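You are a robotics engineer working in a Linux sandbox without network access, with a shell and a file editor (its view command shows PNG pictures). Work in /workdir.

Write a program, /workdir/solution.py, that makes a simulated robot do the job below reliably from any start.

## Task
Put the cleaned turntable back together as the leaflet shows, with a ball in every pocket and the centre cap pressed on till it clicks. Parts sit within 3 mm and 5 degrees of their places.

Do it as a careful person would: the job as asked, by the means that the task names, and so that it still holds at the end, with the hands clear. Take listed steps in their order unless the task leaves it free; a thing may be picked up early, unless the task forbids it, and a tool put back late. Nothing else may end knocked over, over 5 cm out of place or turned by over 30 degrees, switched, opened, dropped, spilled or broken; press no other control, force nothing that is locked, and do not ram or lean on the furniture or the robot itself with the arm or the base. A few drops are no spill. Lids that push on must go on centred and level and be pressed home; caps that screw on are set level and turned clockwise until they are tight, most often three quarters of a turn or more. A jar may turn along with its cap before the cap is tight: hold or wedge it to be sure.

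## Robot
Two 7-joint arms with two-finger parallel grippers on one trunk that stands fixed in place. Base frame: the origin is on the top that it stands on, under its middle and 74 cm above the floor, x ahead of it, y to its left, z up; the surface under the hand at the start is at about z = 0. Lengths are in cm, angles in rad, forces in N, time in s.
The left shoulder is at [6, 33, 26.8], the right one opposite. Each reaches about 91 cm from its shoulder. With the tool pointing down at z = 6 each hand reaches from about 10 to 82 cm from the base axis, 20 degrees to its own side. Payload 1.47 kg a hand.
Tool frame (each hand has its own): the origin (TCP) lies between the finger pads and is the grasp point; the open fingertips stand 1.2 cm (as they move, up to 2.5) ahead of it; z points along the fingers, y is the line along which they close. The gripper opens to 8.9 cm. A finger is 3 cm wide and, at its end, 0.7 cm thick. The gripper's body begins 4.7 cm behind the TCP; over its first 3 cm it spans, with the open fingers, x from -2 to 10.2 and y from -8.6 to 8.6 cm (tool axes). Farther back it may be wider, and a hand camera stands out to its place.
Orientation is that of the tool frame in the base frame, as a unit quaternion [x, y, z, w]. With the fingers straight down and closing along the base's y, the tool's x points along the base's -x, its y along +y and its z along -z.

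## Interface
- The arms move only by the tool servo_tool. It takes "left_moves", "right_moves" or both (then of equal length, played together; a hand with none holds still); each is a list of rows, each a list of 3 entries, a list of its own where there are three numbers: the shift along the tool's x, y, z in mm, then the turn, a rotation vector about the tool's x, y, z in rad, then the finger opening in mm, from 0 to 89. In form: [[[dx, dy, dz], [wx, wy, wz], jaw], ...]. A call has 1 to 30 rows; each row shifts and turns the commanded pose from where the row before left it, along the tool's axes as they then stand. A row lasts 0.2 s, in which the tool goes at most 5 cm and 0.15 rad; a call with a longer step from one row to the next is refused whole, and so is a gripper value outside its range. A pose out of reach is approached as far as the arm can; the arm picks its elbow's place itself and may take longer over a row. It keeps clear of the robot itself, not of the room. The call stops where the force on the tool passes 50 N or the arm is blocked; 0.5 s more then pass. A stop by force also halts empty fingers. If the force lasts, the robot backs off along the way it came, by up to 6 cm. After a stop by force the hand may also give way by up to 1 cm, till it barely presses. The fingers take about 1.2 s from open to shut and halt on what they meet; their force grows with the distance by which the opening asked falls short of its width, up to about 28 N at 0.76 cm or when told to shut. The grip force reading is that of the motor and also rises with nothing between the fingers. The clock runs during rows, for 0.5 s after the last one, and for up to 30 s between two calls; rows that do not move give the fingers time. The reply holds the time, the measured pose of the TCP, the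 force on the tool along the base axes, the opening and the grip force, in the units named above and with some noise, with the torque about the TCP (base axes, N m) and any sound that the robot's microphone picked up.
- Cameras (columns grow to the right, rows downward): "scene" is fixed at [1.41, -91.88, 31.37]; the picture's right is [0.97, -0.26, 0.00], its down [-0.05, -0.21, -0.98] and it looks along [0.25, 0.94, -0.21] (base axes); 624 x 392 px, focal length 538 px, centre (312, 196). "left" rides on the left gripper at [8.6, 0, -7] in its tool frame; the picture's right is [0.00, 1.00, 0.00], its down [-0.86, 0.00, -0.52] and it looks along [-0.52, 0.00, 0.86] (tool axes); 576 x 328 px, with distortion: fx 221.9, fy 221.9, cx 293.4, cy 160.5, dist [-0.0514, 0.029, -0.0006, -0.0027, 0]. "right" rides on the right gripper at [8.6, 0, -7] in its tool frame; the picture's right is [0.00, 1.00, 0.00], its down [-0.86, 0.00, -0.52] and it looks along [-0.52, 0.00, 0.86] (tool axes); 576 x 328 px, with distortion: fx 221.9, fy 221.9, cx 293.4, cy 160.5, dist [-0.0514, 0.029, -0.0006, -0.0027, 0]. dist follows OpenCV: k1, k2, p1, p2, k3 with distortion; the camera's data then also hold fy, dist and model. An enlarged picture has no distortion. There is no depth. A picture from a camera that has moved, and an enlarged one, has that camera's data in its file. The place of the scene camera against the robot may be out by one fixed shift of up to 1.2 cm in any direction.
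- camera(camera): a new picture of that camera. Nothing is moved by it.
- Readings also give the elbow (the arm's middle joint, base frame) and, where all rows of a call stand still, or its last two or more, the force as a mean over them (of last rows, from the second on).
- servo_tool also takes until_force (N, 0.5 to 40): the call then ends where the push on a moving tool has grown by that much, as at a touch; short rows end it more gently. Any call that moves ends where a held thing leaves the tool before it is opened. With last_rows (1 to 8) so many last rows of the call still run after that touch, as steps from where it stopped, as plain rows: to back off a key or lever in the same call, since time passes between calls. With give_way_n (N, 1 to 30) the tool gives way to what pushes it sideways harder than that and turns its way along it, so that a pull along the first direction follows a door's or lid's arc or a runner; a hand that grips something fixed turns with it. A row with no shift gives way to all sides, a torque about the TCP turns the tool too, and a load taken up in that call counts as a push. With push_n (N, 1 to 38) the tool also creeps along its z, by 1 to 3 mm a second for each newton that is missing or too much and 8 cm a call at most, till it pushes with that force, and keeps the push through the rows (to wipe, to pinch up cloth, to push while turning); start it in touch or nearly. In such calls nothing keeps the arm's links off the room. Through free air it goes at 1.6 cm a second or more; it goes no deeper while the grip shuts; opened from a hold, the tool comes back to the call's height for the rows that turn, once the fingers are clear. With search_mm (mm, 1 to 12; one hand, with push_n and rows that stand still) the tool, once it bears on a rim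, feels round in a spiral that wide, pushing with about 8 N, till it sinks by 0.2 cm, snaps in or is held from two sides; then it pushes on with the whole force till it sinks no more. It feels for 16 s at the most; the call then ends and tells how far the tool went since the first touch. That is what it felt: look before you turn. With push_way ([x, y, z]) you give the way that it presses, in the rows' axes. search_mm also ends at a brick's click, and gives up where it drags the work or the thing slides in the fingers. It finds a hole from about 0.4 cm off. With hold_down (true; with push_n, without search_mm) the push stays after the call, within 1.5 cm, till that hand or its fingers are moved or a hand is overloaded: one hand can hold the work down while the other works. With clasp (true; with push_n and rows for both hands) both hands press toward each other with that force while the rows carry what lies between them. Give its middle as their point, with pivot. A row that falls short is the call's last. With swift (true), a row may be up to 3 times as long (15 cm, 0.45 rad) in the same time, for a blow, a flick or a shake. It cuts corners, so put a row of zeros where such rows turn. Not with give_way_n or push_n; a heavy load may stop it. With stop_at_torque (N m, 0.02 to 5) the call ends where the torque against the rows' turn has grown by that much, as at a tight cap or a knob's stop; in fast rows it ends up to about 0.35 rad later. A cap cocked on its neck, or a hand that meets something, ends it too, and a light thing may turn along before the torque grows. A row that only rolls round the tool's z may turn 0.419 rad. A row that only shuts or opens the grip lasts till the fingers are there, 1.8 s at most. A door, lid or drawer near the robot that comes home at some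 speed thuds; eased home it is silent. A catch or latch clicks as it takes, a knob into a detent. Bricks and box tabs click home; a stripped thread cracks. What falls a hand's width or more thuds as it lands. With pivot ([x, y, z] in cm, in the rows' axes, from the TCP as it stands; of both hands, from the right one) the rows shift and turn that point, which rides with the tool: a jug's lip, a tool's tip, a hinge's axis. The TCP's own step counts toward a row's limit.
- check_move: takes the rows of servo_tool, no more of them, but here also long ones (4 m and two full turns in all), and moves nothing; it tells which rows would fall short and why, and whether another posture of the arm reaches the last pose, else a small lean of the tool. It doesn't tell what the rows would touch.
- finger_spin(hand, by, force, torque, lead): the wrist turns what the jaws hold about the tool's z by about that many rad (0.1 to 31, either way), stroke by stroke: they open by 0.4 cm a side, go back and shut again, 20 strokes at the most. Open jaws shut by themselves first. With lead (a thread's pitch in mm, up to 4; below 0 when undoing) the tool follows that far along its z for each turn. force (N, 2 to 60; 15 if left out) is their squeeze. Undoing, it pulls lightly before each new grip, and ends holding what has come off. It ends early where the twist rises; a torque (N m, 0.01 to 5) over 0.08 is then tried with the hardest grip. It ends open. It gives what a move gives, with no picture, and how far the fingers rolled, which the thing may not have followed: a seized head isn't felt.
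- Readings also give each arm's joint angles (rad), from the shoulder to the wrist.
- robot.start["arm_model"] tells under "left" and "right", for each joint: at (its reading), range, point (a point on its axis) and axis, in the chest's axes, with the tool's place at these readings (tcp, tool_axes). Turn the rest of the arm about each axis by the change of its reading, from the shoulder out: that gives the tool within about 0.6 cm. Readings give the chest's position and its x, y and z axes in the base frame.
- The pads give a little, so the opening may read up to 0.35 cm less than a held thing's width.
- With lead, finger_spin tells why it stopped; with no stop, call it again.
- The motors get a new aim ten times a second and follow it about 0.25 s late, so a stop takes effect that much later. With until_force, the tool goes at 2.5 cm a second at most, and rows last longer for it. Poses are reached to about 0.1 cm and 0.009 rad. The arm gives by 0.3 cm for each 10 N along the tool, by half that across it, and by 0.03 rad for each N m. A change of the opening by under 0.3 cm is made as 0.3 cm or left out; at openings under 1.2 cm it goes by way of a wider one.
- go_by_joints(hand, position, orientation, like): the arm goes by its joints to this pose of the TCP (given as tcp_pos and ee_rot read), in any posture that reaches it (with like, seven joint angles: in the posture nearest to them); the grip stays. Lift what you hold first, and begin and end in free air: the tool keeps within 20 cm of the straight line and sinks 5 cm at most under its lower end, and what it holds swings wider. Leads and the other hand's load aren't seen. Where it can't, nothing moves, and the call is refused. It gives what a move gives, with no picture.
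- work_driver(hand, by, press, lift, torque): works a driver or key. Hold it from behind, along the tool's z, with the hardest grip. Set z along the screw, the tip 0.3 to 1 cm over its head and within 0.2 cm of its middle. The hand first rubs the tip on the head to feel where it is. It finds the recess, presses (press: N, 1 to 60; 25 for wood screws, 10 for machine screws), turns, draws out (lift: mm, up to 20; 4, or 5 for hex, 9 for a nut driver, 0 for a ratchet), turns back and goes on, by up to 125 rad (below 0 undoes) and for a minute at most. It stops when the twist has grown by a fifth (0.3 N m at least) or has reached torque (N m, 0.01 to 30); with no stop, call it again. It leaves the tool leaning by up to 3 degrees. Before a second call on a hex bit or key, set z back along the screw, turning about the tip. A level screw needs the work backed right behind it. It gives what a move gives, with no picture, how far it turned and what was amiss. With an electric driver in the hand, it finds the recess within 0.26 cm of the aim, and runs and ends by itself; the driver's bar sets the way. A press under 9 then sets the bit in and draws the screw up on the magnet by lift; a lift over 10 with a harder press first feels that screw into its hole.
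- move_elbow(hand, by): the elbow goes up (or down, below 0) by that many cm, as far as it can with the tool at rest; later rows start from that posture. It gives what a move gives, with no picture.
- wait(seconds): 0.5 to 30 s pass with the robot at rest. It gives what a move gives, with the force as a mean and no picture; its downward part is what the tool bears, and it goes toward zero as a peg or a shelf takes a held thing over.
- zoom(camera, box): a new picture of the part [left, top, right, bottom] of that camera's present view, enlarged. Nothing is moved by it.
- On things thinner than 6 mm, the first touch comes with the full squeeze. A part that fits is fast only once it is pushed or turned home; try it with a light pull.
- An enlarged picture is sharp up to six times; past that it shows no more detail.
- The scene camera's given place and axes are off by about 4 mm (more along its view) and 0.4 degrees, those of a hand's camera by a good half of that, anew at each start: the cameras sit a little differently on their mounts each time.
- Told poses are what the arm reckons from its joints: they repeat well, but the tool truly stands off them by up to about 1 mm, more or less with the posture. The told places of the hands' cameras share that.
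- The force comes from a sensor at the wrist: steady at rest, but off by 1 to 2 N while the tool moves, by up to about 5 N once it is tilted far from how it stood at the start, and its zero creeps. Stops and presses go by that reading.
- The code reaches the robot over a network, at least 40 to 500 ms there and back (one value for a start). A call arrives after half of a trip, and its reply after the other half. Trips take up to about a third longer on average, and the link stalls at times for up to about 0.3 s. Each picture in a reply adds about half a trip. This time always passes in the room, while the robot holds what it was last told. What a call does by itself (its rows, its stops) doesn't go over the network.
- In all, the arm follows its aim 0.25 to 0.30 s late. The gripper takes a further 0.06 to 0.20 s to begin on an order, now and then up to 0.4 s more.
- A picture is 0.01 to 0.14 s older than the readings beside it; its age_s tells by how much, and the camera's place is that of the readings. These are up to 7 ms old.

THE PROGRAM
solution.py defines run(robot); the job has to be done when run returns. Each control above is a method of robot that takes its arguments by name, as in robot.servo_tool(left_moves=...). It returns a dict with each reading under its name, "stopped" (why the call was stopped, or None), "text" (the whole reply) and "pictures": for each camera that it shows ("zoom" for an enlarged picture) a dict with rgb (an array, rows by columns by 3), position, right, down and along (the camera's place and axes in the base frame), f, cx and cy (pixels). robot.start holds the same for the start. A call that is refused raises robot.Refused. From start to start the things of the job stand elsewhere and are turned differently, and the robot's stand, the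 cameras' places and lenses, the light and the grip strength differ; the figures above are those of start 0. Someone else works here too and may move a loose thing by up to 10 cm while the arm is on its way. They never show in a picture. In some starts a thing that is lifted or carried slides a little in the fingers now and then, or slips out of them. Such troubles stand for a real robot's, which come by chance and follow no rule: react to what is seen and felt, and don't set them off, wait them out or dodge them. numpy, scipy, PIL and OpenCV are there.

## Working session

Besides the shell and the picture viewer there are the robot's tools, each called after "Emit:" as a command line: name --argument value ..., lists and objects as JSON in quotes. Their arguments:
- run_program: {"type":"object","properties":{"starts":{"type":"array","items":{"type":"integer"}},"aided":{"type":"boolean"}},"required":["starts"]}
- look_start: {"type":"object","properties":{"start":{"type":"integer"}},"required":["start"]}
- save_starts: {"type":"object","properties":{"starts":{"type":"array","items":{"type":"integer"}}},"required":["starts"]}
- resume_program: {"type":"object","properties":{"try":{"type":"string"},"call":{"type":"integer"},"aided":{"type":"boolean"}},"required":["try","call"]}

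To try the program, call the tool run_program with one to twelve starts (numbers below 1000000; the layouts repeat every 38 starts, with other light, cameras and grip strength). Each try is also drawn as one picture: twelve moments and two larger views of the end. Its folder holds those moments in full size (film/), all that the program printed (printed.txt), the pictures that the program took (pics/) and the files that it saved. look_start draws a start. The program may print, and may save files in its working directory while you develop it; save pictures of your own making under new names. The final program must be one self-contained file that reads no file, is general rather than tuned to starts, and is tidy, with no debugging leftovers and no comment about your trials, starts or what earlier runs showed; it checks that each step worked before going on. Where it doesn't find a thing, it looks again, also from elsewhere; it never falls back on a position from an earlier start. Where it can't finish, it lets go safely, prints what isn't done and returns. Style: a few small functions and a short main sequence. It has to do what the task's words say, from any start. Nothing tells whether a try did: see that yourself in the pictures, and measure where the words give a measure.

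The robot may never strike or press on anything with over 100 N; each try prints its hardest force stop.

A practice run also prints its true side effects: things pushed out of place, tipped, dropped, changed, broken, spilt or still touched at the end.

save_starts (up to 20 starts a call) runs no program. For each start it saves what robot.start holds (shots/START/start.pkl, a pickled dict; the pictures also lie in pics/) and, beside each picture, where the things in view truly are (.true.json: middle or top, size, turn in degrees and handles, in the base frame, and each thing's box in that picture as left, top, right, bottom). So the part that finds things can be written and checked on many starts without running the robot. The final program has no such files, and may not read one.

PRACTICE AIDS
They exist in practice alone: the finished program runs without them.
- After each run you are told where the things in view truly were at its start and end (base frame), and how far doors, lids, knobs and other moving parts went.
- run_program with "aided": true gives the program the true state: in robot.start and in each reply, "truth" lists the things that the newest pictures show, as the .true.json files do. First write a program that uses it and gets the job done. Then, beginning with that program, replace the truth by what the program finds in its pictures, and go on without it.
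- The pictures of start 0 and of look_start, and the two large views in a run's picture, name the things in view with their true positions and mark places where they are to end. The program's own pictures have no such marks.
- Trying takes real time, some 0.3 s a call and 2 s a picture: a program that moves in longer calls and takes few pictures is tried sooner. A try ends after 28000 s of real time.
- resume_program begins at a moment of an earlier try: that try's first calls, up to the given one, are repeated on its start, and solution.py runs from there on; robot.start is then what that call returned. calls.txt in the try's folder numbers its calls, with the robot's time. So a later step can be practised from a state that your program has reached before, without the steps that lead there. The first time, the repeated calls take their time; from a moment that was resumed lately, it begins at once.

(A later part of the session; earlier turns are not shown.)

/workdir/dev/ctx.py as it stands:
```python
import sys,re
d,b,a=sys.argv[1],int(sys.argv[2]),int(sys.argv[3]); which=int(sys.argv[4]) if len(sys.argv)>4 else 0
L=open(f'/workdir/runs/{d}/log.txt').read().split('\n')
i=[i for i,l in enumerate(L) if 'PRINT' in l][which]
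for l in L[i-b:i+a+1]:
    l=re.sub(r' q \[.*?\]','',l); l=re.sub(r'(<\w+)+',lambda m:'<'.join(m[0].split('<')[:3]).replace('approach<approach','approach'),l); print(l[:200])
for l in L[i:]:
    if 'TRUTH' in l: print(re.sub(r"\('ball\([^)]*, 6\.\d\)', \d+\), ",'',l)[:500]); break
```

Emit:
run_program --starts '[87,96,97,99,100,101,102,103,104,105,106,110]' --aided true

```text
start 87: the program ran to its end; ended at 970 s after 444 calls; force stops 0; side effects: none; picture: runs/039_start87/film.png
truly, at the start (base frame, cm): brass bush middle [46.5, -21.1, 1.9], turned 29.0 degrees; ball cage middle [16.2, -6.3, 0.7], turned -91.0 degrees; steel ball middle [15.8, -20.3, 0.8], turned 79.0 degrees; steel ball middle [24.8, 0.7, 0.8], turned -153.0 degrees; steel ball middle [41.3, 0.0, 0.8], turned 97.0 degrees; steel ball middle [8.5, 11.0, 0.8], turned 98.0 degrees; steel ball middle [20.0, -24.8, 0.8], turned -43.0 degrees; steel ball middle [29.3, -5.0, 0.8], turned -161.0 degrees; steel ball middle [33.4, 1.1, 0.8], turned -175.0 degrees; steel ball middle [47.1, -16.4, 0.8], turned -169.0 degrees; top race middle [34.5, 28.9, 0.9], turned -25.0 degrees; turntable platter middle [19.6, 48.2, 1.5], turned -91.0 degrees; centre cap middle [41.4, 11.7, 0.6], turned 138.0 degrees; leaflet middle [57.5, 9.3, 13.3], turned -90.0 degrees; turntable foot middle [28.6, 12.0, 5.3], turned -90.0 degrees; ball holder middle [37.1, -13.5, 0.7], turned -90.0 degrees
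truly, at the end (base frame, cm): brass bush middle [28.6, 12.0, 7.9], turned 78.0 degrees; ball cage middle [28.7, 12.0, 6.7], turned -97.0 degrees; steel ball middle [24.4, 12.6, 6.8], turned -56.0 degrees; steel ball middle [32.0, 14.7, 6.8], turned 46.0 degrees; steel ball middle [26.1, 15.4, 6.8], turned 123.0 degrees; steel ball middle [25.3, 9.4, 6.8], turned -38.0 degrees; steel ball middle [28.1, 7.9, 6.8], turned -68.0 degrees; steel ball middle [32.9, 11.5, 6.8], turned -144.0 degrees; steel ball middle [31.1, 8.7, 6.8], turned -49.0 degrees; top race middle [28.7, 12.0, 8.5], turned -60.0 degrees; turntable platter middle [28.6, 12.0, 9.4], turned -62.0 degrees; centre cap middle [28.6, 12.0, 10.4], turned 123.0 degrees; sugar rose middle [21.4, 78.3, 2.7], turned -90.0 degrees; cake candle middle [26.6, 78.3, 5.0], turned -90.0 degrees; sugar rose middle [21.4, 83.5, 2.7], turned -90.0 degrees; cake candle middle [26.6, 83.5, 5.0], turned -90.0 degrees
Once more, as the ball is not where it was seen.
The turntable is together, and its cap has clicked.

start 96: the program ran to its end; ended at 841 s after 426 calls; force stops 0; side effects: none; picture: runs/039_start96/film.png
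truly, at the start (base frame, cm): brass bush middle [14.2, -21.7, 1.9], turned 82.0 degrees; ball cage middle [27.0, -43.0, 0.7], turned -173.0 degrees; steel ball middle [53.0, -38.6, 0.8], turned 96.0 degrees; steel ball middle [38.9, -26.9, 0.8], turned -53.0 degrees; steel ball middle [37.2, -52.6, 0.8], turned 16.0 degrees; steel ball middle [54.7, -50.3, 0.8], turned -177.0 degrees; steel ball middle [23.3, -24.9, 0.8], turned -24.0 degrees; steel ball middle [43.6, -22.4, 0.8], turned 78.0 degrees; steel ball middle [58.4, -38.5, 0.8], turned -48.0 degrees; steel ball middle [50.1, -32.1, 0.8], turned -75.0 degrees; top race middle [44.9, 3.9, 0.9], turned -75.0 degrees; turntable platter middle [21.1, 11.5, 1.5], turned 157.0 degrees; centre cap middle [21.9, -10.7, 0.6], turned 86.0 degrees; leaflet middle [63.5, -13.0, 13.3], turned -90.0 degrees; turntable foot middle [33.6, -13.0, 5.3], turned -90.0 degrees; ball holder middle [42.1, -38.5, 0.7], turned -90.0 degrees
truly, at the end (base frame, cm): ball cage middle [33.6, -13.0, 6.7], turned -111.0 degrees; steel ball middle [35.4, -16.7, 6.8], turned -55.0 degrees; steel ball middle [32.1, -16.9, 6.8], turned 162.0 degrees; steel ball middle [29.7, -14.8, 6.8], turned 4.0 degrees; top race middle [33.6, -13.0, 8.5], turned -81.0 degrees; turntable platter middle [33.6, -13.0, 9.4], turned 159.0 degrees; centre cap middle [33.6, -13.0, 10.4], turned 27.0 degrees; sugar rose middle [26.4, 58.5, 2.7], turned -90.0 degrees; sugar rose middle [31.6, 63.7, 2.7], turned -90.0 degrees; cake candle middle [31.6, 58.5, 5.0], turned -90.0 degrees; sugar rose middle [26.4, 53.3, 2.7], turned -90.0 degrees; cake candle middle [36.8, 63.7, 5.0], turned -90.0 degrees; cake candle middle [31.6, 53.3, 5.0], turned -90.0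 degrees; decoration block middle [31.6, 58.5, 1.5], turned -90.0 degrees; cake candle middle [36.8, 58.5, 5.0], turned -90.0 degrees; heart topper middle [36.8, 53.3, 5.4], turned -90.0 degrees
Once more, as the fallen bush is not where it was seen.
The turntable is together, and its cap has clicked.

start 97: the program ran to its end; ended at 747 s after 420 calls; force stops 0; side effects: none; picture: runs/039_start97/film.png
truly, at the start (base frame, cm): brass bush middle [12.2, 0.8, 1.9], turned 32.0 degrees; ball cage middle [16.5, -17.5, 0.7], turned 75.0 degrees; steel ball middle [31.4, -34.8, 0.8], turned 79.0 degrees; steel ball middle [40.3, 3.1, 0.8], turned 164.0 degrees; steel ball middle [45.5, 3.4, 0.8], turned -114.0 degrees; steel ball middle [8.5, 5.1, 0.8], turned -111.0 degrees; steel ball middle [41.5, 19.7, 0.8], turned -179.0 degrees; steel ball middle [17.3, 3.3, 0.8], turned -63.0 degrees; steel ball middle [22.4, -34.0, 0.8], turned -11.0 degrees; steel ball middle [45.6, -23.0, 0.8], turned 127.0 degrees; top race middle [30.9, 24.2, 0.9], turned -98.0 degrees; turntable platter middle [25.0, 44.4, 1.5], turned 83.0 degrees; centre cap middle [30.6, -6.1, 0.6], turned 171.0 degrees; ball holder middle [37.1, -18.5, 0.7], turned -90.0 degrees; leaflet middle [58.5, 7.0, 13.3], turned -90.0 degrees; turntable foot middle [28.6, 7.0, 5.3], turned -90.0 degrees
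truly, at the end (base frame, cm): brass bush middle [28.6, 7.0, 7.9], turned 62.0 degrees; ball cage middle [28.7, 7.0, 6.7], turned 119.0 degrees; steel ball middle [32.7, 5.9, 6.8], turned 160.0 degrees; steel ball middle [32.2, 9.1, 6.8], turned -108.0 degrees; steel ball middle [25.0, 5.0, 6.8], turned -122.0 degrees; steel ball middle [29.7, 11.1, 6.8], turned 127.0 degrees; steel ball middle [26.6, 10.5, 6.8], turned 34.0 degrees; top race middle [28.6, 7.0, 8.5], turned -127.0 degrees; turntable platter middle [28.6, 7.0, 9.4], turned 112.0 degrees; centre cap middle [28.6, 7.0, 10.4], turned -175.0 degrees; sugar rose middle [21.4, 73.3, 2.7], turned -90.0 degrees; sugar rose middle [21.4, 78.5, 2.7], turned -90.0 degrees; cake candle middle [26.6, 73.3, 5.0], turned -90.0 degrees; cake candle middle [26.6, 78.5, 5.0], turned -90.0 degrees; heart topper middle [31.8, 73.3, 5.4], turned -90.0 degrees; sugar rose middle [26.6, 83.7, 2.7], turned -90.0 degrees
The turntable is together, and its cap has clicked.

start 99: the program ran to its end; ended at 772 s after 410 calls; force stops 0; side effects: none; picture: runs/039_start99/film.png
truly, at the start (base frame, cm): brass bush middle [34.7, 6.2, 1.9], turned -81.0 degrees; ball cage middle [20.6, -6.5, 0.7], turned -27.0 degrees; steel ball middle [18.9, 12.4, 0.8], turned -50.0 degrees; steel ball middle [31.3, -17.4, 0.8], turned -20.0 degrees; steel ball middle [48.0, -23.5, 0.8], turned 162.0 degrees; steel ball middle [29.3, 5.7, 0.8], turned 71.0 degrees; steel ball middle [44.5, 15.9, 0.8], turned -97.0 degrees; steel ball middle [60.0, -8.9, 0.8], turned -62.0 degrees; steel ball middle [50.8, -13.2, 0.8], turned 151.0 degrees; steel ball middle [41.6, -20.6, 0.8], turned -15.0 degrees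; top race middle [46.1, 33.8, 0.9], turned -90.0 degrees; turntable platter middle [27.4, 58.0, 1.5], turned -2.0 degrees; centre cap middle [47.6, 7.3, 0.6], turned 75.0 degrees; leaflet middle [63.5, 17.0, 13.3], turned -90.0 degrees; ball holder middle [42.1, -8.5, 0.7], turned -90.0 degrees; turntable foot middle [33.6, 17.0, 5.3], turned -90.0 degrees
truly, at the end (base frame, cm): brass bush middle [33.6, 17.1, 7.9], turned -70.0 degrees; ball cage middle [33.7, 17.0, 6.7], turned 13.0 degrees; steel ball middle [32.6, 21.2, 6.8], turned -20.0 degrees; steel ball middle [30.1, 19.2, 6.8], turned 146.0 degrees; steel ball middle [37.3, 14.7, 6.8], turned -107.0 degrees; top race middle [33.6, 17.1, 8.5], turned -122.0 degrees; turntable platter middle [33.6, 17.1, 9.4], turned -89.0 degrees; centre cap middle [33.6, 17.0, 10.4], turned 88.0 degrees; sugar rose middle [26.4, 83.3, 2.7], turned -90.0 degrees; cake candle middle [31.6, 83.3, 5.0], turned -90.0 degrees; sugar rose middle [26.4, 88.5, 2.7], turned -90.0 degrees; cake candle middle [31.6, 88.5, 5.0], turned -90.0 degrees; heart topper middle [36.8, 83.3, 5.4], turned -90.0 degrees; decoration block middle [31.6, 88.5, 1.5], turned -90.0 degrees; cake candle middle [36.8, 88.5, 5.0], turned -90.0 degrees; chocolate brownie middle [30.6, -60.0, 1.1], turned -96.0 degrees
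The turntable is together, and its cap has clicked.

start 100: the program ran to its end; ended at 737 s after 400 calls; force stops 0; side effects: none; picture: runs/039_start100/film.png
truly, at the start (base frame, cm): brass bush middle [23.6, -5.1, 1.9], turned 1.0 degrees; ball cage middle [4.8, -13.8, 0.7], turned 162.0 degrees; steel ball middle [33.8, 2.2, 0.8], turned -24.0 degrees; steel ball middle [38.7, 4.1, 0.8], turned -67.0 degrees; steel ball middle [40.5, -12.4, 0.8], turned 64.0 degrees; steel ball middle [32.5, -36.6, 0.8], turned -132.0 degrees; steel ball middle [33.1, -5.9, 0.8], turned 122.0 degrees; steel ball middle [50.3, -18.2, 0.8], turned 134.0 degrees; steel ball middle [14.8, -3.6, 0.8], turned -100.0 degrees; steel ball middle [21.7, -30.0, 0.8], turned -146.0 degrees; top race middle [34.1, 23.7, 0.9], turned -112.0 degrees; turntable platter middle [36.4, 45.1, 1.5], turned -71.0 degrees; centre cap middle [39.7, 12.8, 0.6], turned -138.0 degrees; leaflet middle [53.5, 7.0, 13.3], turned -90.0 degrees; ball holder middle [32.1, -18.5, 0.7], turned -90.0 degrees; turntable foot middle [23.6, 7.0, 5.3], turned -90.0 degrees
truly, at the end (base frame, cm): steel ball middle [27.5, 5.1, 6.8], turned -1.0 degrees; steel ball middle [27.7, 8.5, 6.8], turned -85.0 degrees; top race middle [23.6, 7.1, 8.5], turned -149.0 degrees; turntable platter middle [23.6, 7.1, 9.4], turned -156.0 degrees; centre cap middle [23.6, 7.0, 10.4], turned -117.0 degrees; cake candle middle [21.6, 73.3, 5.0], turned -90.0 degrees; sugar rose middle [16.4, 73.3, 2.7], turned -90.0 degrees; cake candle middle [21.6, 78.5, 5.0], turned -90.0 degrees; sugar rose middle [16.4, 78.5, 2.7], turned -90.0 degrees; heart topper middle [26.8, 73.3, 5.4], turned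 -90.0 degrees; cake candle middle [26.8, 78.5, 5.0], turned -90.0 degrees; sugar rose middle [21.6, 83.7, 2.7], turned -90.0 degrees; cake candle middle [26.8, 83.7, 5.0], turned -90.0 degrees; chocolate brownie middle [20.6, -70.0, 1.1], turned -96.0 degrees; decoration block middle [21.6, 78.5, 1.5], turned -90.0 degrees
The turntable is together, and its cap has clicked.

start 101: the program ran to its end; ended at 762 s after 425 calls; force stops 0; side effects: none; picture: runs/039_start101/film.png
truly, at the start (base frame, cm): steel ball middle [49.1, 5.1, 0.8], turned -117.0 degrees; steel ball middle [46.2, 13.0, 0.8], turned 34.0 degrees; steel ball middle [23.4, 1.5, 0.8], turned 58.0 degrees; steel ball middle [42.9, 0.5, 0.8], turned -31.0 degrees; steel ball middle [54.8, -22.8, 0.8], turned 127.0 degrees; steel ball middle [48.1, -29.5, 0.8], turned 110.0 degrees; steel ball middle [27.6, 1.4, 0.8], turned 119.0 degrees; steel ball middle [29.9, -16.2, 0.8], turned -77.0 degrees; top race middle [46.3, 27.1, 0.9], turned -83.0 degrees; turntable platter middle [26.7, 43.6, 1.5], turned 179.0 degrees; centre cap middle [34.2, 24.3, 0.6], turned 75.0 degrees; turntable foot middle [33.6, 12.0, 5.3], turned -90.0 degrees; leaflet middle [63.5, 12.0, 13.3], turned -90.0 degrees; ball holder middle [42.1, -13.5, 0.7], turned -90.0 degrees
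truly, at the end (base frame, cm): ball cage middle [33.6, 12.0, 6.8], turned 69.0 degrees; steel ball middle [37.4, 13.8, 6.8], turned -103.0 degrees; steel ball middle [37.6, 10.6, 6.8], turned -4.0 degrees; steel ball middle [31.8, 15.9, 6.8], turned 82.0 degrees; steel ball middle [32.2, 8.1, 6.8], turned -69.0 degrees; steel ball middle [29.8, 10.2, 6.8], turned 161.0 degrees; steel ball middle [29.7, 13.5, 6.8], turned 72.0 degrees; top race middle [33.6, 12.0, 8.5], turned -108.0 degrees; turntable platter middle [33.6, 12.0, 9.4], turned 153.0 degrees; centre cap middle [33.6, 12.0, 10.4], turned 26.0 degrees; sugar rose middle [26.4, 78.3, 2.7], turned -90.0 degrees; sugar rose middle [26.4, 83.5, 2.7], turned -90.0 degrees; cake candle middle [31.6, 78.3, 5.0], turned -90.0 degrees; cake candle middle [31.6, 83.5, 5.0], turned -90.0 degrees; heart topper middle [36.8, 78.3, 5.4], turned -90.0 degrees; decoration block middle [31.6, 83.5, 1.5], turned -90.0 degrees
The turntable is together, and its cap has clicked.

start 102: the program ran to its end; ended at 716 s after 404 calls; force stops 0; side effects: none; picture: runs/039_start102/film.png
truly, at the start (base frame, cm): brass bush middle [18.2, -1.8, 1.9], turned -174.0 degrees; ball cage middle [28.6, -2.9, 0.7], turned -81.0 degrees; steel ball middle [45.3, 12.5, 0.8], turned -145.0 degrees; steel ball middle [54.3, -12.9, 0.8], turned 134.0 degrees; steel ball middle [39.3, 5.1, 0.8], turned -107.0 degrees; steel ball middle [50.6, 7.5, 0.8], turned -150.0 degrees; steel ball middle [26.6, 6.7, 0.8], turned 47.0 degrees; steel ball middle [45.8, 6.1, 0.8], turned -124.0 degrees; steel ball middle [60.5, -17.0, 0.8], turned 172.0 degrees; steel ball middle [64.9, -12.0, 0.8], turned -128.0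 degrees; top race middle [33.9, 34.1, 0.9], turned -179.0 degrees; turntable platter middle [22.8, 54.8, 1.5], turned -22.0 degrees; centre cap middle [19.1, 29.4, 0.6], turned 66.0 degrees; ball holder middle [42.1, -8.5, 0.7], turned -90.0 degrees; leaflet middle [63.5, 17.0, 13.3], turned -90.0 degrees; turntable foot middle [33.6, 17.0, 5.3], turned -90.0 degrees
truly, at the end (base frame, cm): brass bush middle [33.6, 17.0, 7.9], turned -133.0 degrees; ball cage middle [33.7, 17.0, 6.7], turned -53.0 degrees; steel ball middle [36.9, 19.5, 6.8], turned -82.0 degrees; steel ball middle [36.2, 13.7, 6.8], turned -105.0 degrees; steel ball middle [33.0, 12.8, 6.8], turned -86.0 degrees; steel ball middle [34.4, 21.2, 6.8], turned 60.0 degrees; steel ball middle [37.8, 16.3, 6.8], turned -144.0 degrees; top race middle [33.7, 17.0, 8.5], turned 149.0 degrees; turntable platter middle [33.7, 17.0, 9.4], turned -23.0 degrees; centre cap middle [33.6, 17.0, 10.4], turned 101.0 degrees; sugar rose middle [26.4, 83.3, 2.7], turned -90.0 degrees; cake candle middle [31.6, 83.3, 5.0], turned -90.0 degrees; sugar rose middle [26.4, 88.5, 2.7], turned -90.0 degrees; heart topper middle [36.8, 83.3, 5.4], turned -90.0 degrees; decoration block middle [31.6, 88.5, 1.5], turned -90.0 degrees; chocolate brownie middle [30.6, -60.0, 1.1], turned -96.0 degrees
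The turntable is together, and its cap has clicked.

start 103: the program ran to its end; ended at 787 s after 402 calls; force stops 0; side effects: none; picture: runs/039_start103/film.png
truly, at the start (base frame, cm): brass bush middle [18.1, -24.1, 1.9], turned 27.0 degrees; ball cage middle [28.0, -22.0, 0.7], turned 74.0 degrees; steel ball middle [48.6, 8.6, 0.8], turned -123.0 degrees; steel ball middle [21.2, 12.4, 0.8], turned -54.0 degrees; steel ball middle [28.5, -10.0, 0.8], turned -64.0 degrees; steel ball middle [42.0, -5.4, 0.8], turned 44.0 degrees; steel ball middle [45.4, -36.8, 0.8], turned 131.0 degrees; steel ball middle [20.0, -12.2, 0.8], turned 128.0 degrees; steel ball middle [46.9, -32.6, 0.8], turned 15.0 degrees; steel ball middle [55.0, -22.3, 0.8], turned 18.0 degrees; top race middle [35.2, 23.2, 0.9], turned -106.0 degrees; turntable platter middle [39.3, 46.0, 1.5], turned 159.0 degrees; centre cap middle [18.0, -1.9, 0.6], turned 121.0 degrees; leaflet middle [63.1, 4.7, 13.3], turned -91.0 degrees; ball holder middle [42.1, -18.5, 0.7], turned -90.0 degrees; turntable foot middle [33.6, 7.0, 5.3], turned -90.0 degrees
truly, at the end (base frame, cm): ball cage middle [33.7, 7.0, 6.8], turned 80.0 degrees; steel ball middle [37.9, 6.3, 6.8], turned 133.0 degrees; steel ball middle [31.2, 10.5, 6.8], turned -57.0 degrees; steel ball middle [33.0, 2.9, 6.8], turned 105.0 degrees; steel ball middle [30.3, 4.7, 6.8], turned 154.0 degrees; steel ball middle [36.1, 3.6, 6.8], turned -142.0 degrees; top race middle [33.6, 7.0, 8.5], turned -177.0 degrees; turntable platter middle [33.6, 6.9, 9.4], turned 61.0 degrees; centre cap middle [33.6, 7.0, 10.4], turned 154.0 degrees; sugar rose middle [26.4, 73.3, 2.7], turned -90.0 degrees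; sugar rose middle [26.4, 78.5, 2.7], turned -90.0 degrees; cake candle middle [31.6, 73.3, 5.0], turned -90.0 degrees; cake candle middle [31.6, 78.5, 5.0], turned -90.0 degrees; heart topper middle [36.8, 73.3, 5.4], turned -90.0 degrees; chocolate brownie middle [30.6, -70.0, 1.1], turned -96.0 degrees; decoration block middle [31.6, 78.5, 1.5], turned -90.0 degrees
The turntable is together, and its cap has clicked.

start 104: the program ran to its end; ended at 1565 s after 770 calls; force stops 9, the hardest at 73 N; side effects: none; picture: runs/039_start104/film.png
truly, at the start (base frame, cm): brass bush middle [23.3, 3.4, 1.9], turned -41.0 degrees; ball cage middle [18.5, -7.3, 0.7], turned -77.0 degrees; steel ball middle [10.8, 14.5, 0.8], turned 60.0 degrees; steel ball middle [36.6, 13.3, 0.8], turned -83.0 degrees; steel ball middle [18.6, -24.1, 0.8], turned -39.0 degrees; steel ball middle [35.0, 7.5, 0.8], turned 137.0 degrees; steel ball middle [19.6, -17.2, 0.8], turned 148.0 degrees; steel ball middle [28.4, 4.3, 0.8], turned 149.0 degrees; steel ball middle [34.7, 2.3, 0.8], turned 118.0 degrees; steel ball middle [26.9, -20.6, 0.8], turned -106.0 degrees; top race middle [27.2, 33.5, 0.9], turned -98.0 degrees; turntable platter middle [23.4, 57.5, 1.5], turned -84.0 degrees; centre cap middle [2.8, 12.1, 0.6], turned -33.0 degrees; leaflet middle [51.6, 11.6, 13.3], turned -89.0 degrees; ball holder middle [32.1, -8.5, 0.7], turned -90.0 degrees; turntable foot middle [23.6, 17.0, 5.3], turned -90.0 degrees
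truly, at the end (base frame, cm): brass bush middle [23.6, 17.0, 7.9], turned -25.0 degrees; ball cage middle [23.6, 17.0, 6.7], turned -47.0 degrees; steel ball middle [20.9, 20.0, 6.8], turned -161.0 degrees; steel ball middle [27.9, 16.8, 6.8], turned -95.0 degrees; steel ball middle [23.5, 12.7, 6.8], turned 170.0 degrees; steel ball middle [26.4, 14.0, 6.8], turned 179.0 degrees; steel ball middle [20.7, 14.1, 6.8], turned 80.0 degrees; top race middle [23.6, 17.1, 8.5], turned -142.0 degrees; turntable platter middle [23.6, 17.1, 9.4], turned -141.0 degrees; centre cap middle [23.6, 17.0, 10.4], turned -55.0 degrees; cake candle middle [21.6, 83.3, 5.0], turned -90.0 degrees; sugar rose middle [16.4, 83.3, 2.7], turned -90.0 degrees; heart topper middle [26.8, 83.3, 5.4], turned -90.0 degrees; cake candle middle [21.6, 88.5, 5.0], turned -90.0 degrees; sugar rose middle [16.4, 88.5, 2.7], turned -90.0 degrees; cake candle middle [26.8, 88.5, 5.0], turned -90.0 degrees
Once more, as the left arm was stopped on its way.
Once more, as the left arm was stopped on its way.
Once more, as the left arm was stopped on its way.
Once more, as the left arm was stopped on its way.
Once more, as the left arm was stopped on its way.
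Once more, as the left arm was stopped on its way.
Once more, as the left arm was stopped on its way.
Once more, as the left arm was stopped on its way.
Once more, as the left arm was stopped on its way.
The turntable is together, and its cap has clicked.

start 105: the program ran to its end; ended at 704 s after 386 calls; force stops 0; side effects: none; picture: runs/039_start105/film.png
truly, at the start (base frame, cm): brass bush middle [50.2, -7.4, 1.9], turned -108.0 degrees; ball cage middle [18.4, -12.7, 0.7], turned 111.0 degrees; steel ball middle [20.4, 3.9, 0.8], turned -18.0 degrees; steel ball middle [32.8, 0.9, 0.8], turned 178.0 degrees; steel ball middle [53.3, -13.0, 0.8], turned -162.0 degrees; steel ball middle [49.9, -12.7, 0.8], turned 169.0 degrees; steel ball middle [21.4, 10.4, 0.8], turned -137.0 degrees; steel ball middle [39.0, -23.9, 0.8], turned -7.0 degrees; steel ball middle [41.9, 6.0, 0.8], turned -80.0 degrees; steel ball middle [46.2, 13.5, 0.8], turned 140.0 degrees; top race middle [31.2, 32.4, 0.9], turned -7.0 degrees; turntable platter middle [40.6, 54.9, 1.5], turned 125.0 degrees; centre cap middle [46.9, 7.3, 0.6], turned -78.0 degrees; ball holder middle [42.1, -8.5, 0.7], turned -90.0 degrees; turntable foot middle [33.6, 17.0, 5.3], turned -90.0 degrees; leaflet middle [60.9, 17.0, 13.3], turned -90.0 degrees
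truly, at the end (base frame, cm): steel ball middle [35.1, 20.9, 6.8], turned -20.0 degrees; steel ball middle [29.7, 15.4, 6.8], turned -167.0 degrees; steel ball middle [32.1, 20.9, 6.8], turned 161.0 degrees; steel ball middle [37.5, 15.4, 6.8], turned -80.0 degrees; steel ball middle [35.2, 13.2, 6.8], turned 128.0 degrees; top race middle [33.6, 17.1, 8.5], turned -35.0 degrees; turntable platter middle [33.6, 17.0, 9.4], turned 38.0 degrees; centre cap middle [33.6, 17.0, 10.4], turned -47.0 degrees; sugar rose middle [26.4, 83.3, 2.7], turned -90.0 degrees; cake candle middle [31.6, 83.3, 5.0], turned -90.0 degrees; sugar rose middle [26.4, 88.5, 2.7], turned -90.0 degrees; cake candle middle [31.6, 88.5, 5.0], turned -90.0 degrees; heart topper middle [36.8, 83.3, 5.4], turned -90.0 degrees; decoration block middle [31.6, 88.5, 1.5], turned -90.0 degrees; cake candle middle [36.8, 88.5, 5.0], turned -90.0 degrees; chocolate brownie middle [30.6, -60.0, 1.1], turned -96.0 degrees
The turntable is together, and its cap has clicked.

start 106: the program ran to its end; ended at 990 s after 478 calls; force stops 0; side effects: none; picture: runs/039_start106/film.png
truly, at the start (base frame, cm): brass bush middle [19.6, -23.7, 1.9], turned -99.0 degrees; ball cage middle [8.9, -13.8, 0.7], turned -99.0 degrees; steel ball middle [51.3, -19.9, 0.8], turned -159.0 degrees; steel ball middle [25.4, -21.0, 0.8], turned -19.0 degrees; steel ball middle [39.4, -9.8, 0.8], turned 10.0 degrees; steel ball middle [24.0, -17.0, 0.8], turned -28.0 degrees; steel ball middle [26.6, -6.6, 0.8], turned -5.0 degrees; steel ball middle [26.1, -31.5, 0.8], turned 113.0 degrees; top race middle [26.6, 25.1, 0.9], turned 138.0 degrees; turntable platter middle [28.9,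 48.4, 1.5], turned -40.0 degrees; centre cap middle [37.6, -1.7, 0.6], turned -161.0 degrees; turntable foot middle [23.6, 7.0, 5.3], turned -90.0 degrees; leaflet middle [53.5, 7.0, 13.3], turned -90.0 degrees; ball holder middle [32.1, -18.5, 0.7], turned -90.0 degrees
truly, at the end (base frame, cm): brass bush middle [23.6, 7.0, 7.9], turned -68.0 degrees; ball cage middle [23.7, 7.0, 6.7], turned -71.0 degrees; steel ball middle [27.6, 8.3, 6.8], turned -140.0 degrees; steel ball middle [27.3, 5.2, 6.8], turned -26.0 degrees; steel ball middle [22.1, 11.0, 6.8], turned 3.0 degrees; steel ball middle [19.7, 5.5, 6.8], turned 128.0 degrees; top race middle [23.6, 7.0, 8.5], turned 135.0 degrees; turntable platter middle [23.6, 7.0, 9.4], turned -10.0 degrees; centre cap middle [23.6, 7.0, 10.4], turned -133.0 degrees; cake candle middle [21.6, 73.3, 5.0], turned -90.0 degrees; sugar rose middle [16.4, 73.3, 2.7], turned -90.0 degrees; cake candle middle [21.6, 78.5, 5.0], turned -90.0 degrees; sugar rose middle [16.4, 78.5, 2.7], turned -90.0 degrees; heart topper middle [26.8, 73.3, 5.4], turned -90.0 degrees; cake candle middle [26.8, 78.5, 5.0], turned -90.0 degrees; sugar rose middle [21.6, 83.7, 2.7], turned -90.0 degrees
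Once more, as the ball is not where it was seen.
Once more, as the ball is not where it was seen.
The turntable is together, and its cap has clicked.

start 110: the program ran to its end; ended at 734 s after 408 calls; force stops 0; side effects: none; picture: runs/039_start110/film.png
truly, at the start (base frame, cm): brass bush middle [30.7, 31.1, 1.9], turned -49.0 degrees; ball cage middle [25.8, -2.2, 0.7], turned 130.0 degrees; steel ball middle [45.0, 22.8, 0.8], turned -105.0 degrees; steel ball middle [22.6, 18.8, 0.8], turned 179.0 degrees; steel ball middle [50.3, 10.7, 0.8], turned -29.0 degrees; steel ball middle [17.6, -15.7, 0.8], turned 140.0 degrees; steel ball middle [61.2, -10.1, 0.8], turned 13.0 degrees; steel ball middle [51.0, 21.1, 0.8], turned -88.0 degrees; steel ball middle [47.1, 6.5, 0.8], turned 86.0 degrees; steel ball middle [36.1, -21.4, 0.8], turned -134.0 degrees; top race middle [44.4, 33.8, 0.9], turned -78.0 degrees; turntable platter middle [21.9, 54.0, 1.5], turned -110.0 degrees; centre cap middle [12.6, 16.0, 0.6], turned 23.0 degrees; turntable foot middle [33.6, 17.0, 5.3], turned -90.0 degrees; ball holder middle [42.1, -8.5, 0.7], turned -90.0 degrees; leaflet middle [63.5, 17.0, 13.3], turned -90.0 degrees
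truly, at the end (base frame, cm): brass bush middle [33.6, 17.0, 7.9], turned -77.0 degrees; ball cage middle [33.6, 16.9, 6.8], turned 159.0 degrees; steel ball middle [37.5, 18.6, 6.8], turned -60.0 degrees; steel ball middle [29.6, 18.4, 6.8], turned 145.0 degrees; steel ball middle [37.6, 15.4, 6.8], turned 96.0 degrees; steel ball middle [35.2, 20.9, 6.8], turned -37.0 degrees; steel ball middle [35.4, 13.1, 6.8], turned 167.0 degrees; top race middle [33.5, 16.9, 8.5], turned -111.0 degrees; turntable platter middle [33.5, 16.9, 9.4], turned -111.0 degrees; centre cap middle [33.6, 17.0, 10.4], turned 52.0 degrees; sugar rose middle [26.4, 83.3, 2.7], turned -90.0 degrees; cake candle middle [31.6, 83.3, 5.0], turned -90.0 degrees; sugar rose middle [26.4, 88.5, 2.7], turned -90.0 degrees; cake candle middle [31.6, 88.5, 5.0], turned -90.0 degrees; heart topper middle [36.8, 83.3, 5.4], turned -90.0 degrees; decoration block middle [31.6, 88.5, 1.5], turned -90.0 degrees
The turntable is together, and its cap has clicked.
```

```bash
cd /workdir/dev; python3 sumlog.py 039 | cut -c1-420; python3 ctx.py 039_start104 12 5 0 | cut -c1-230; grep -E "passed its limit|blocked" ../runs/039_start104/log.txt | cut -c1-200
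```

```text
039_start87 END 969.7 calls 444 pics chk2 press [(6, 26), (1, 8), (1, 8), (3, 21)] | 105:stopped in row 2 (right hand): the held thing left the tool ; L271:MISS ball; L272: the ball is not where it was seen.; pl[ 0.2 -0.2  0.5]
039_start96 END 841.0 calls 426 pics chk3 press [(5, 25), (1, 7), (1, 8), (4, 20)] | L66:hover_ov 33.8/33.8; L69: the fallen bush is not where it was seen; pl[ 0.  -0.2  0.8]
039_start97 END 746.6 calls 420 pics chk1 press [(6, 26), (1, 8), (1, 8), (2, 14)] | pl[-0.  -0.2  0.7]
039_start99 END 771.7 calls 410 pics chk0 press [(5, 20), (1, 7), (1, 8), (3, 20)] | 105:stopped in row 1 (left hand): the held thing left the tool ; pl[ 0.  -0.2  0.7]
039_start100 END 737.4 calls 400 pics chk3 press [(6, 30), (1, 8), (1, 7), (3, 21)] | SLID cage [ 0.22 -0.12  0.6 ] t0; search@13.07; pl[-0.1 -0.3  0.7]
039_start101 END 761.7 calls 425 pics chk4 press [(6, 24), (1, 8), (1, 8), (2, 14)] | pl[-0.  -0.2  1. ]
039_start102 END 715.5 calls 404 pics chk0 press [(6, 27), (1, 8), (1, 9), (4, 25)] | pl[ 0.2 -0.2  0.8]
039_start103 END 786.5 calls 402 pics chk2 press [(3, 17), (1, 8), (1, 10), (3, 19)] | pl[-0.1 -0.3  0.6]; SLID centre cap [ 0.05 -0.   -0.04] t3; search@13.63!
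039_start104 END 1565.3 calls 770 pic chk3 press [(5, 20), (1, 7), (1, 8), (4, 25)] | 214:stopped in row 18 (left hand): the force on the tool passed its limit ; L207: the left arm was stopped on its way.; 253:stopped in row 18 (left hand): the force on the tool passed its limit ; L242: the left arm was stopped on its way.; 311:stopped in row 19 (left hand): the force on the tool passed its limit ; L296: the left arm
039_start105 END 703.8 calls 386 pics chk0 press [(7, 36), (1, 7), (1, 7), (2, 14)] | 111:stopped in row 20 (left hand): the held thing left the tool ; pl[-0.1 -0.2  0.8]
039_start106 END 989.4 calls 478 pics chk10 press [(6, 38), (1, 9), (1, 9), (4, 27)] | L176:MISS ball; L177: the ball is not where it was seen.; L294:MISS ball; L295: the ball is not where it was seen.; pl[-0.1 -0.2  0.8]
039_start110 END 733.5 calls 408 pics chk2 press [(5, 14), (1, 7), (1, 8), (4, 26)] | SLID bush [ 0.38  0.01 -0.07] t0; SLID cage [ 0.36  0.15 -0.03] t0; pl[ 0.5 -0.2  1. ]
200 t=402.7 r [8.99, -74.9, 34.01] F [-0.3, -0.1, 0.7] w 2.4 g 0.2 settle_posture<park<approach  
203 t=410.7 r [32.9, 9.62, 33.95] F [-0.2, -0.1, 0.6] w 6.2 g 0.0 go<approach  
204 t=413.2 r [27.26, 14.53, 17.97] F [-0.4, 0.1, 0.7] w 7.0 g 0.0 go<approach  
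   WAY right cost 0.2 best 0.2 polar [1.37 0.   0.  ] inspect
205 zoom right pic 33 find_axis<count_balls<check_seat
   SEE cage [23.74 16.94  6.  ] off [0.02 0.01] dr=0.028 q=1.00 s=0.65 TRUE d=[-0.14  0.06] z=6.0 tilt=0 z0 6.0
206 zoom right pic 34 count_balls<check_seat<mount
   POCKETS o.....oo
208 t=416.0 r [27.23, 14.56, 33.95] F [0.0, 0.0, 0.4] w 7.0 g 0.1 rise<park<make_way  
210 t=422.9 r [16.32, -73.38, 34.16] F [-0.6, 0.3, 0.5] w 7.0 g 0.0 park<make_way<approach  
211 t=424.2 r [8.89, -74.97, 34.21] F [-0.3, -0.1, 0.6] w 7.0 g 0.1 park<make_way<approach  
214 t=428.8 l [54.59, 41.04, 33.82] F [-0.6, -0.4, -0.1] w 2.73 g 0.0 go<approach stopped in row 18 (left hand): the force on the tool passed its limit at 73 N (the readings are from after the stop) 
   PRINT Once more, as the left arm was stopped on its way.
216 t=430.3 l [54.52, 41.14, 33.94] F [-0.2, -0.3, 0.1] w 2.99 g 0.2 rise<park<let_go  
218 t=435.2 l [8.99, 75.09, 34.75] F [-0.1, -0.2, 0.0] w 2.99 g 0.0 park<let_go  
219 t=436.3 l [9.0, 74.89, 34.0] F [0.0, -0.3, 0.1] w 2.99 g 0.1 settle_posture<park<let_go  
220 t=442.5 l [28.97, 52.05, 34.98] F [-0.1, -0.1, -0.2] w 8.89 g 0.2 travel<survey  
221 camera left pic 35 survey
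   TRUTH [('ball(10.8, 14.5, 0.8)', 0), ('ball(18.6, -24.1, 0.8)', 0), ('ball(19.6, -17.2, 0.8)', 0), ('ball(26.9, -20.6, 0.8)', 0), ('ball(34.7, 2.3, 0.8)', 0), ('bush(23.6, 17.0, 7.9)', 0), ('cage(23.6, 17.0, 6.7)', 0), ('cap(2.
214 t=428.8 l [54.59, 41.04, 33.82] F [-0.6, -0.4, -0.1] w 2.73 g 0.0 go<approach<approach<hover_over<pick<put_ball<mount stopped in row 18 (left hand): the force on the tool passed its limit at 73 N 
253 t=514.6 l [54.47, 41.83, 33.82] F [-0.9, -1.1, -0.5] w 5.92 g 0.1 go<approach<approach<hover_over<pick<put_ball<mount stopped in row 18 (left hand): the force on the tool passed its limit at 60 N 
311 t=626.8 l [54.6, 38.78, 33.9] F [-0.6, -0.8, -0.4] w 5.61 g 0.0 go<approach<approach<hover_over<pick<put_ball<mount stopped in row 19 (left hand): the force on the tool passed its limit at 67 N (t
349 t=712.0 l [54.59, 40.2, 33.71] F [-1.5, -0.7, -0.4] w 5.81 g 0.0 go<approach<approach<hover_over<pick<put_ball<mount stopped in row 19 (left hand): the force on the tool passed its limit at 52 N (
388 t=798.3 l [54.72, 39.43, 33.91] F [-0.4, -1.1, -0.7] w 5.81 g 0.2 go<approach<approach<hover_over<pick<put_ball<mount stopped in row 19 (left hand): the force on the tool passed its limit at 61 N 
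428 t=886.5 l [54.71, 40.13, 33.86] F [-3.2, -0.6, -1.6] w 5.81 g 0.1 go<approach<approach<hover_over<pick<put_ball<mount stopped in row 19 (left hand): the force on the tool passed its limit at 50 N 
468 t=973.6 l [54.66, 40.04, 34.05] F [-0.9, -1.4, -0.4] w 5.68 g 0.0 go<approach<approach<hover_over<pick<put_ball<mount stopped in row 19 (left hand): the force on the tool passed its limit at 66 N 
506 t=1057.7 l [54.84, 38.19, 34.02] F [-0.1, -1.5, -1.0] w 5.81 g 0.0 go<approach<approach<hover_over<pick<put_ball<mount stopped in row 19 (left hand): the force on the tool passed its limit at 71 N
544 t=1142.5 l [54.65, 39.56, 34.16] F [-1.6, -0.4, -0.5] w 5.81 g 0.1 go<approach<approach<hover_over<pick<put_ball<mount stopped in row 19 (left hand): the force on the tool passed its limit at 50 N
```

View /workdir/runs/039_start104/film.png

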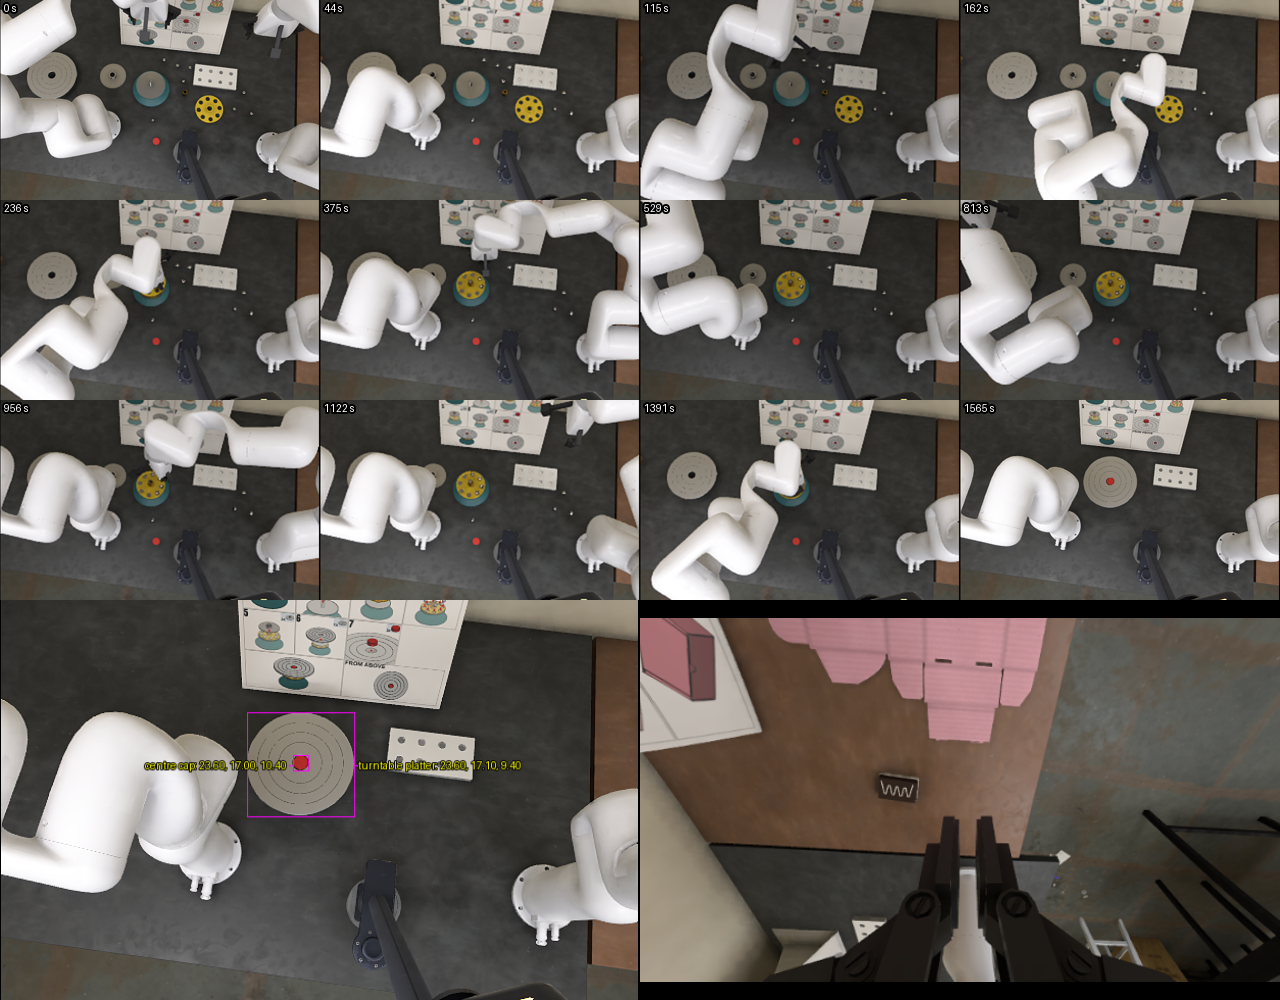

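```bash
cd /workdir/dev; for d in 87 99 105; do grep -B3 -A3 "left the tool" ../runs/039_start$d/log.txt | sed -E 's/(<[a-z_]+){2,}//' | cut -c1-200; echo; done; grep SURVEY ../runs/039_start96/log.txt | sed -n 2p | cut -c1-300;  grep -E "MISS|SURVEY" ../runs/039_start106/log.txt | cut -c1-420;  grep -E "MISS" ../runs/039_start87/log.txt | cut -c1-220; grep -B2 -A6 "push<slide_on" ../runs/039_start103/log.txt | sed -E 's/(<[a-z_]+){2,}//' | cut -c1-200
```

```text
102 t=244.3 r [28.48, 12.08, 12.21] F [-1.3, 0.4, 3.3] w 3.28 g 0.5 feel stopped in row 13 (right hand): TOUCH 
103 t=250.0 r [28.55, 12.04, 12.12] F [0.0, -1.2, 8.7] w 3.93 g 0.9 push  
104 t=256.5 r [28.58, 12.07, 12.01] F [0.1, -1.2, 14.6] w 3.43 g 0.0 push  
105 t=257.6 r [28.54, 12.05, 11.97] F [0.3, 0.3, 0.7] w 3.87 g 0.4 push stopped in row 2 (right hand): the held thing left the tool 
106 t=263.4 r [28.55, 12.3, 10.67] F [-0.3, -0.6, 24.1] w 3.72 g 4.6 push  
107 t=269.0 r [28.52, 12.31, 9.53] F [0.0, 1.6, 23.7] w 3.77 g 4.7 push  
108 t=274.7 r [28.53, 12.31, 8.89] F [-0.6, -0.1, 25.8] w 3.77 g 4.8 push  

102 t=210.5 l [33.5, 17.03, 12.16] F [-0.3, 0.0, 0.7] w 3.91 g 0.3 feel stopped in row 13 (left hand): TOUCH 
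103 t=215.8 l [33.56, 17.06, 12.02] F [-1.0, 0.5, 8.7] w 3.91 g 0.5 push  
104 t=221.6 l [33.51, 17.07, 11.46] F [0.9, -0.4, 10.8] w 4.05 g 2.2 push  
105 t=222.4 l [33.47, 17.07, 11.53] F [0.0, 0.1, 0.5] w 3.88 g 0.1 push stopped in row 1 (left hand): the held thing left the tool 
106 t=228.3 l [33.59, 17.0, 9.11] F [-0.1, 0.6, 15.2] w 3.91 g 3.8 push  
107 t=233.6 l [33.63, 16.98, 8.91] F [-0.8, 0.7, 20.3] w 3.51 g 3.1 push  
108 t=234.9 l [33.21, 17.26, 10.07] F [-0.2, 0.2, 0.3] w 4.71 g 0.0 shift  

108 t=227.4 l [33.62, 17.13, 12.47] F [-0.9, 0.3, 1.4] w 3.88 g 0.1 feel stopped in row 12 (left hand): TOUCH 
109 t=232.7 l [33.65, 17.1, 12.44] F [-1.4, 2.0, 9.0] w 3.92 g 1.4 push  
110 t=238.5 l [33.6, 17.09, 12.14] F [-1.0, 0.5, 14.5] w 3.36 g 0.0 push  
111 t=243.2 l [33.62, 17.08, 12.09] F [-0.5, 0.0, 0.3] w 3.85 g 0.0 push stopped in row 20 (left hand): the held thing left the tool 
112 t=248.4 l [33.73, 17.0, 11.88] F [-0.2, -0.5, 18.8] w 3.64 g 2.8 push  
113 t=253.7 l [33.66, 16.94, 11.81] F [-0.3, -1.9, 24.5] w 3.67 g 4.7 push  
114 t=259.6 l [33.44, 16.79, 9.9] F [5.4, -1.5, 18.7] w 4.38 g 2.9 push  

   SURVEY [ 33.75 -13.     0.  ] [('cage', (27.0, -43.0)), ('platter', (21.25, 11.5)), ('race', (45.0, 3.75)), ('cap', (22.0, -10.75)), ('bush', (14.25, -21.75)), ('bush', (36.75, 69.0)), ('ball', (52.75, -39.25)), ('ball', (43.5, -22.75)), ('ball', (37.0, -53.25)), ('ball', (54.25, -50.75)), ('ball
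   SURVEY [23.5  7.   0. ] [('cage', (8.5, -14.0)), ('platter', (29.0, 48.25)), ('race', (26.5, 25.0)), ('cap', (37.5, -1.75)), ('bush', (19.5, -24.25)), ('ball', (25.0, -21.0)), ('ball', (23.5, -17.0)), ('ball', (39.25, -9.5)), ('ball', (26.0, -31.75)), ('ball', (26.25, -6.5)), ('ball', (51.25, -19.75)), ('ball', (9.75, 0.0)), ('ball', (15.5, -4.0))]
   SURVEY [23.5  7.   0. ] [('cage', (8.75, -13.75)), ('platter', (29.0, 48.25)), ('race', (26.5, 25.0)), ('cap', (37.5, -1.75)), ('bush', (19.5, -23.75)), ('ball', (39.25, -9.5)), ('ball', (24.0, -17.0)), ('ball', (25.5, -21.0)), ('ball', (26.25, -31.5)), ('ball', (26.75, -6.5)), ('ball', (50.75, -20.0)), ('ball', (10.25, 0.0)), ('ball', (16.0, -4.0))]
   MISS ball [ 25.43 -21.06   0.  ] off [-0.07 -0.06] dr=0.021 q=0.28 s=0.58 TRUE d=[-0.03  0.06] z=0.0 tilt=0 z0 0.0
   SURVEY [23.5   6.75  0.  ] [('platter', (29.0, 48.25)), ('race', (26.5, 25.0)), ('cap', (37.5, -1.75)), ('ball', (26.25, -31.25)), ('ball', (50.75, -20.5)), ('ball', (26.75, -6.5)), ('ball', (15.75, -3.5)), ('ball', (25.5, -21.0)), ('ball', (10.0, 0.25))]
   MISS ball [ 25.44 -21.09   0.  ] off [-0.06 -0.09] dr=0.014 q=0.28 s=0.61 TRUE d=[-0.04  0.09] z=0.0 tilt=0 z0 0.0
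   SURVEY [23.5  7.   0. ] [('platter', (29.0, 48.25)), ('race', (26.5, 25.0)), ('cap', (37.5, -1.75)), ('ball', (10.25, 0.0)), ('ball', (25.25, -21.0))]
   MISS ball [ 15.71 -20.28   0.  ] off [-0.04  0.22] dr=0.047 q=0.29 s=0.59 TRUE d=[ 0.09 -0.02] z=0.0 tilt=0 z0 0.0
381 t=727.9 l [33.86, 7.07, 15.06] F [0.2, 0.3, 0.2] w 2.72 g 27.7 slide_on  
382 t=730.8 l [33.95, 6.97, 13.94] F [0.5, 0.2, 0.6] w 2.72 g 28.2 feel stopped in row 11 (left hand): TOUCH 
383 t=748.1 l [33.6, 7.18, 13.63] F [0.6, 4.3, 10.8] w 2.72 g 28.4 push  {'the left tool went since the first touch': [-0.41, 0.14, -0.26]}
384 t=749.7 l [33.58, 7.2, 13.64] F [0.3, -0.1, 0.3] w 3.6 g 0.1 set_jaw  
385 t=750.8 l [33.32, 6.82, 14.78] F [0.3, -0.1, 0.3] w 3.6 g 0.2 shift  
388 t=753.7 l [34.55, 10.74, 17.78] F [0.2, 0.1, 0.0] w 6.97 g 0.2 go  
   WAY left cost 0.1 best 0.1 polar [-1.14  0.    0.  ] inspect
389 zoom left pic 57 check_seat<mount
   SEE centre cap [33.61  6.95  9.8 ] off [-0.16  0.16] dr=0.056 q=0.54 s=0.74 TRUE d=[-0.01  0.05] z=10.0 tilt=0 z0 9.8
```

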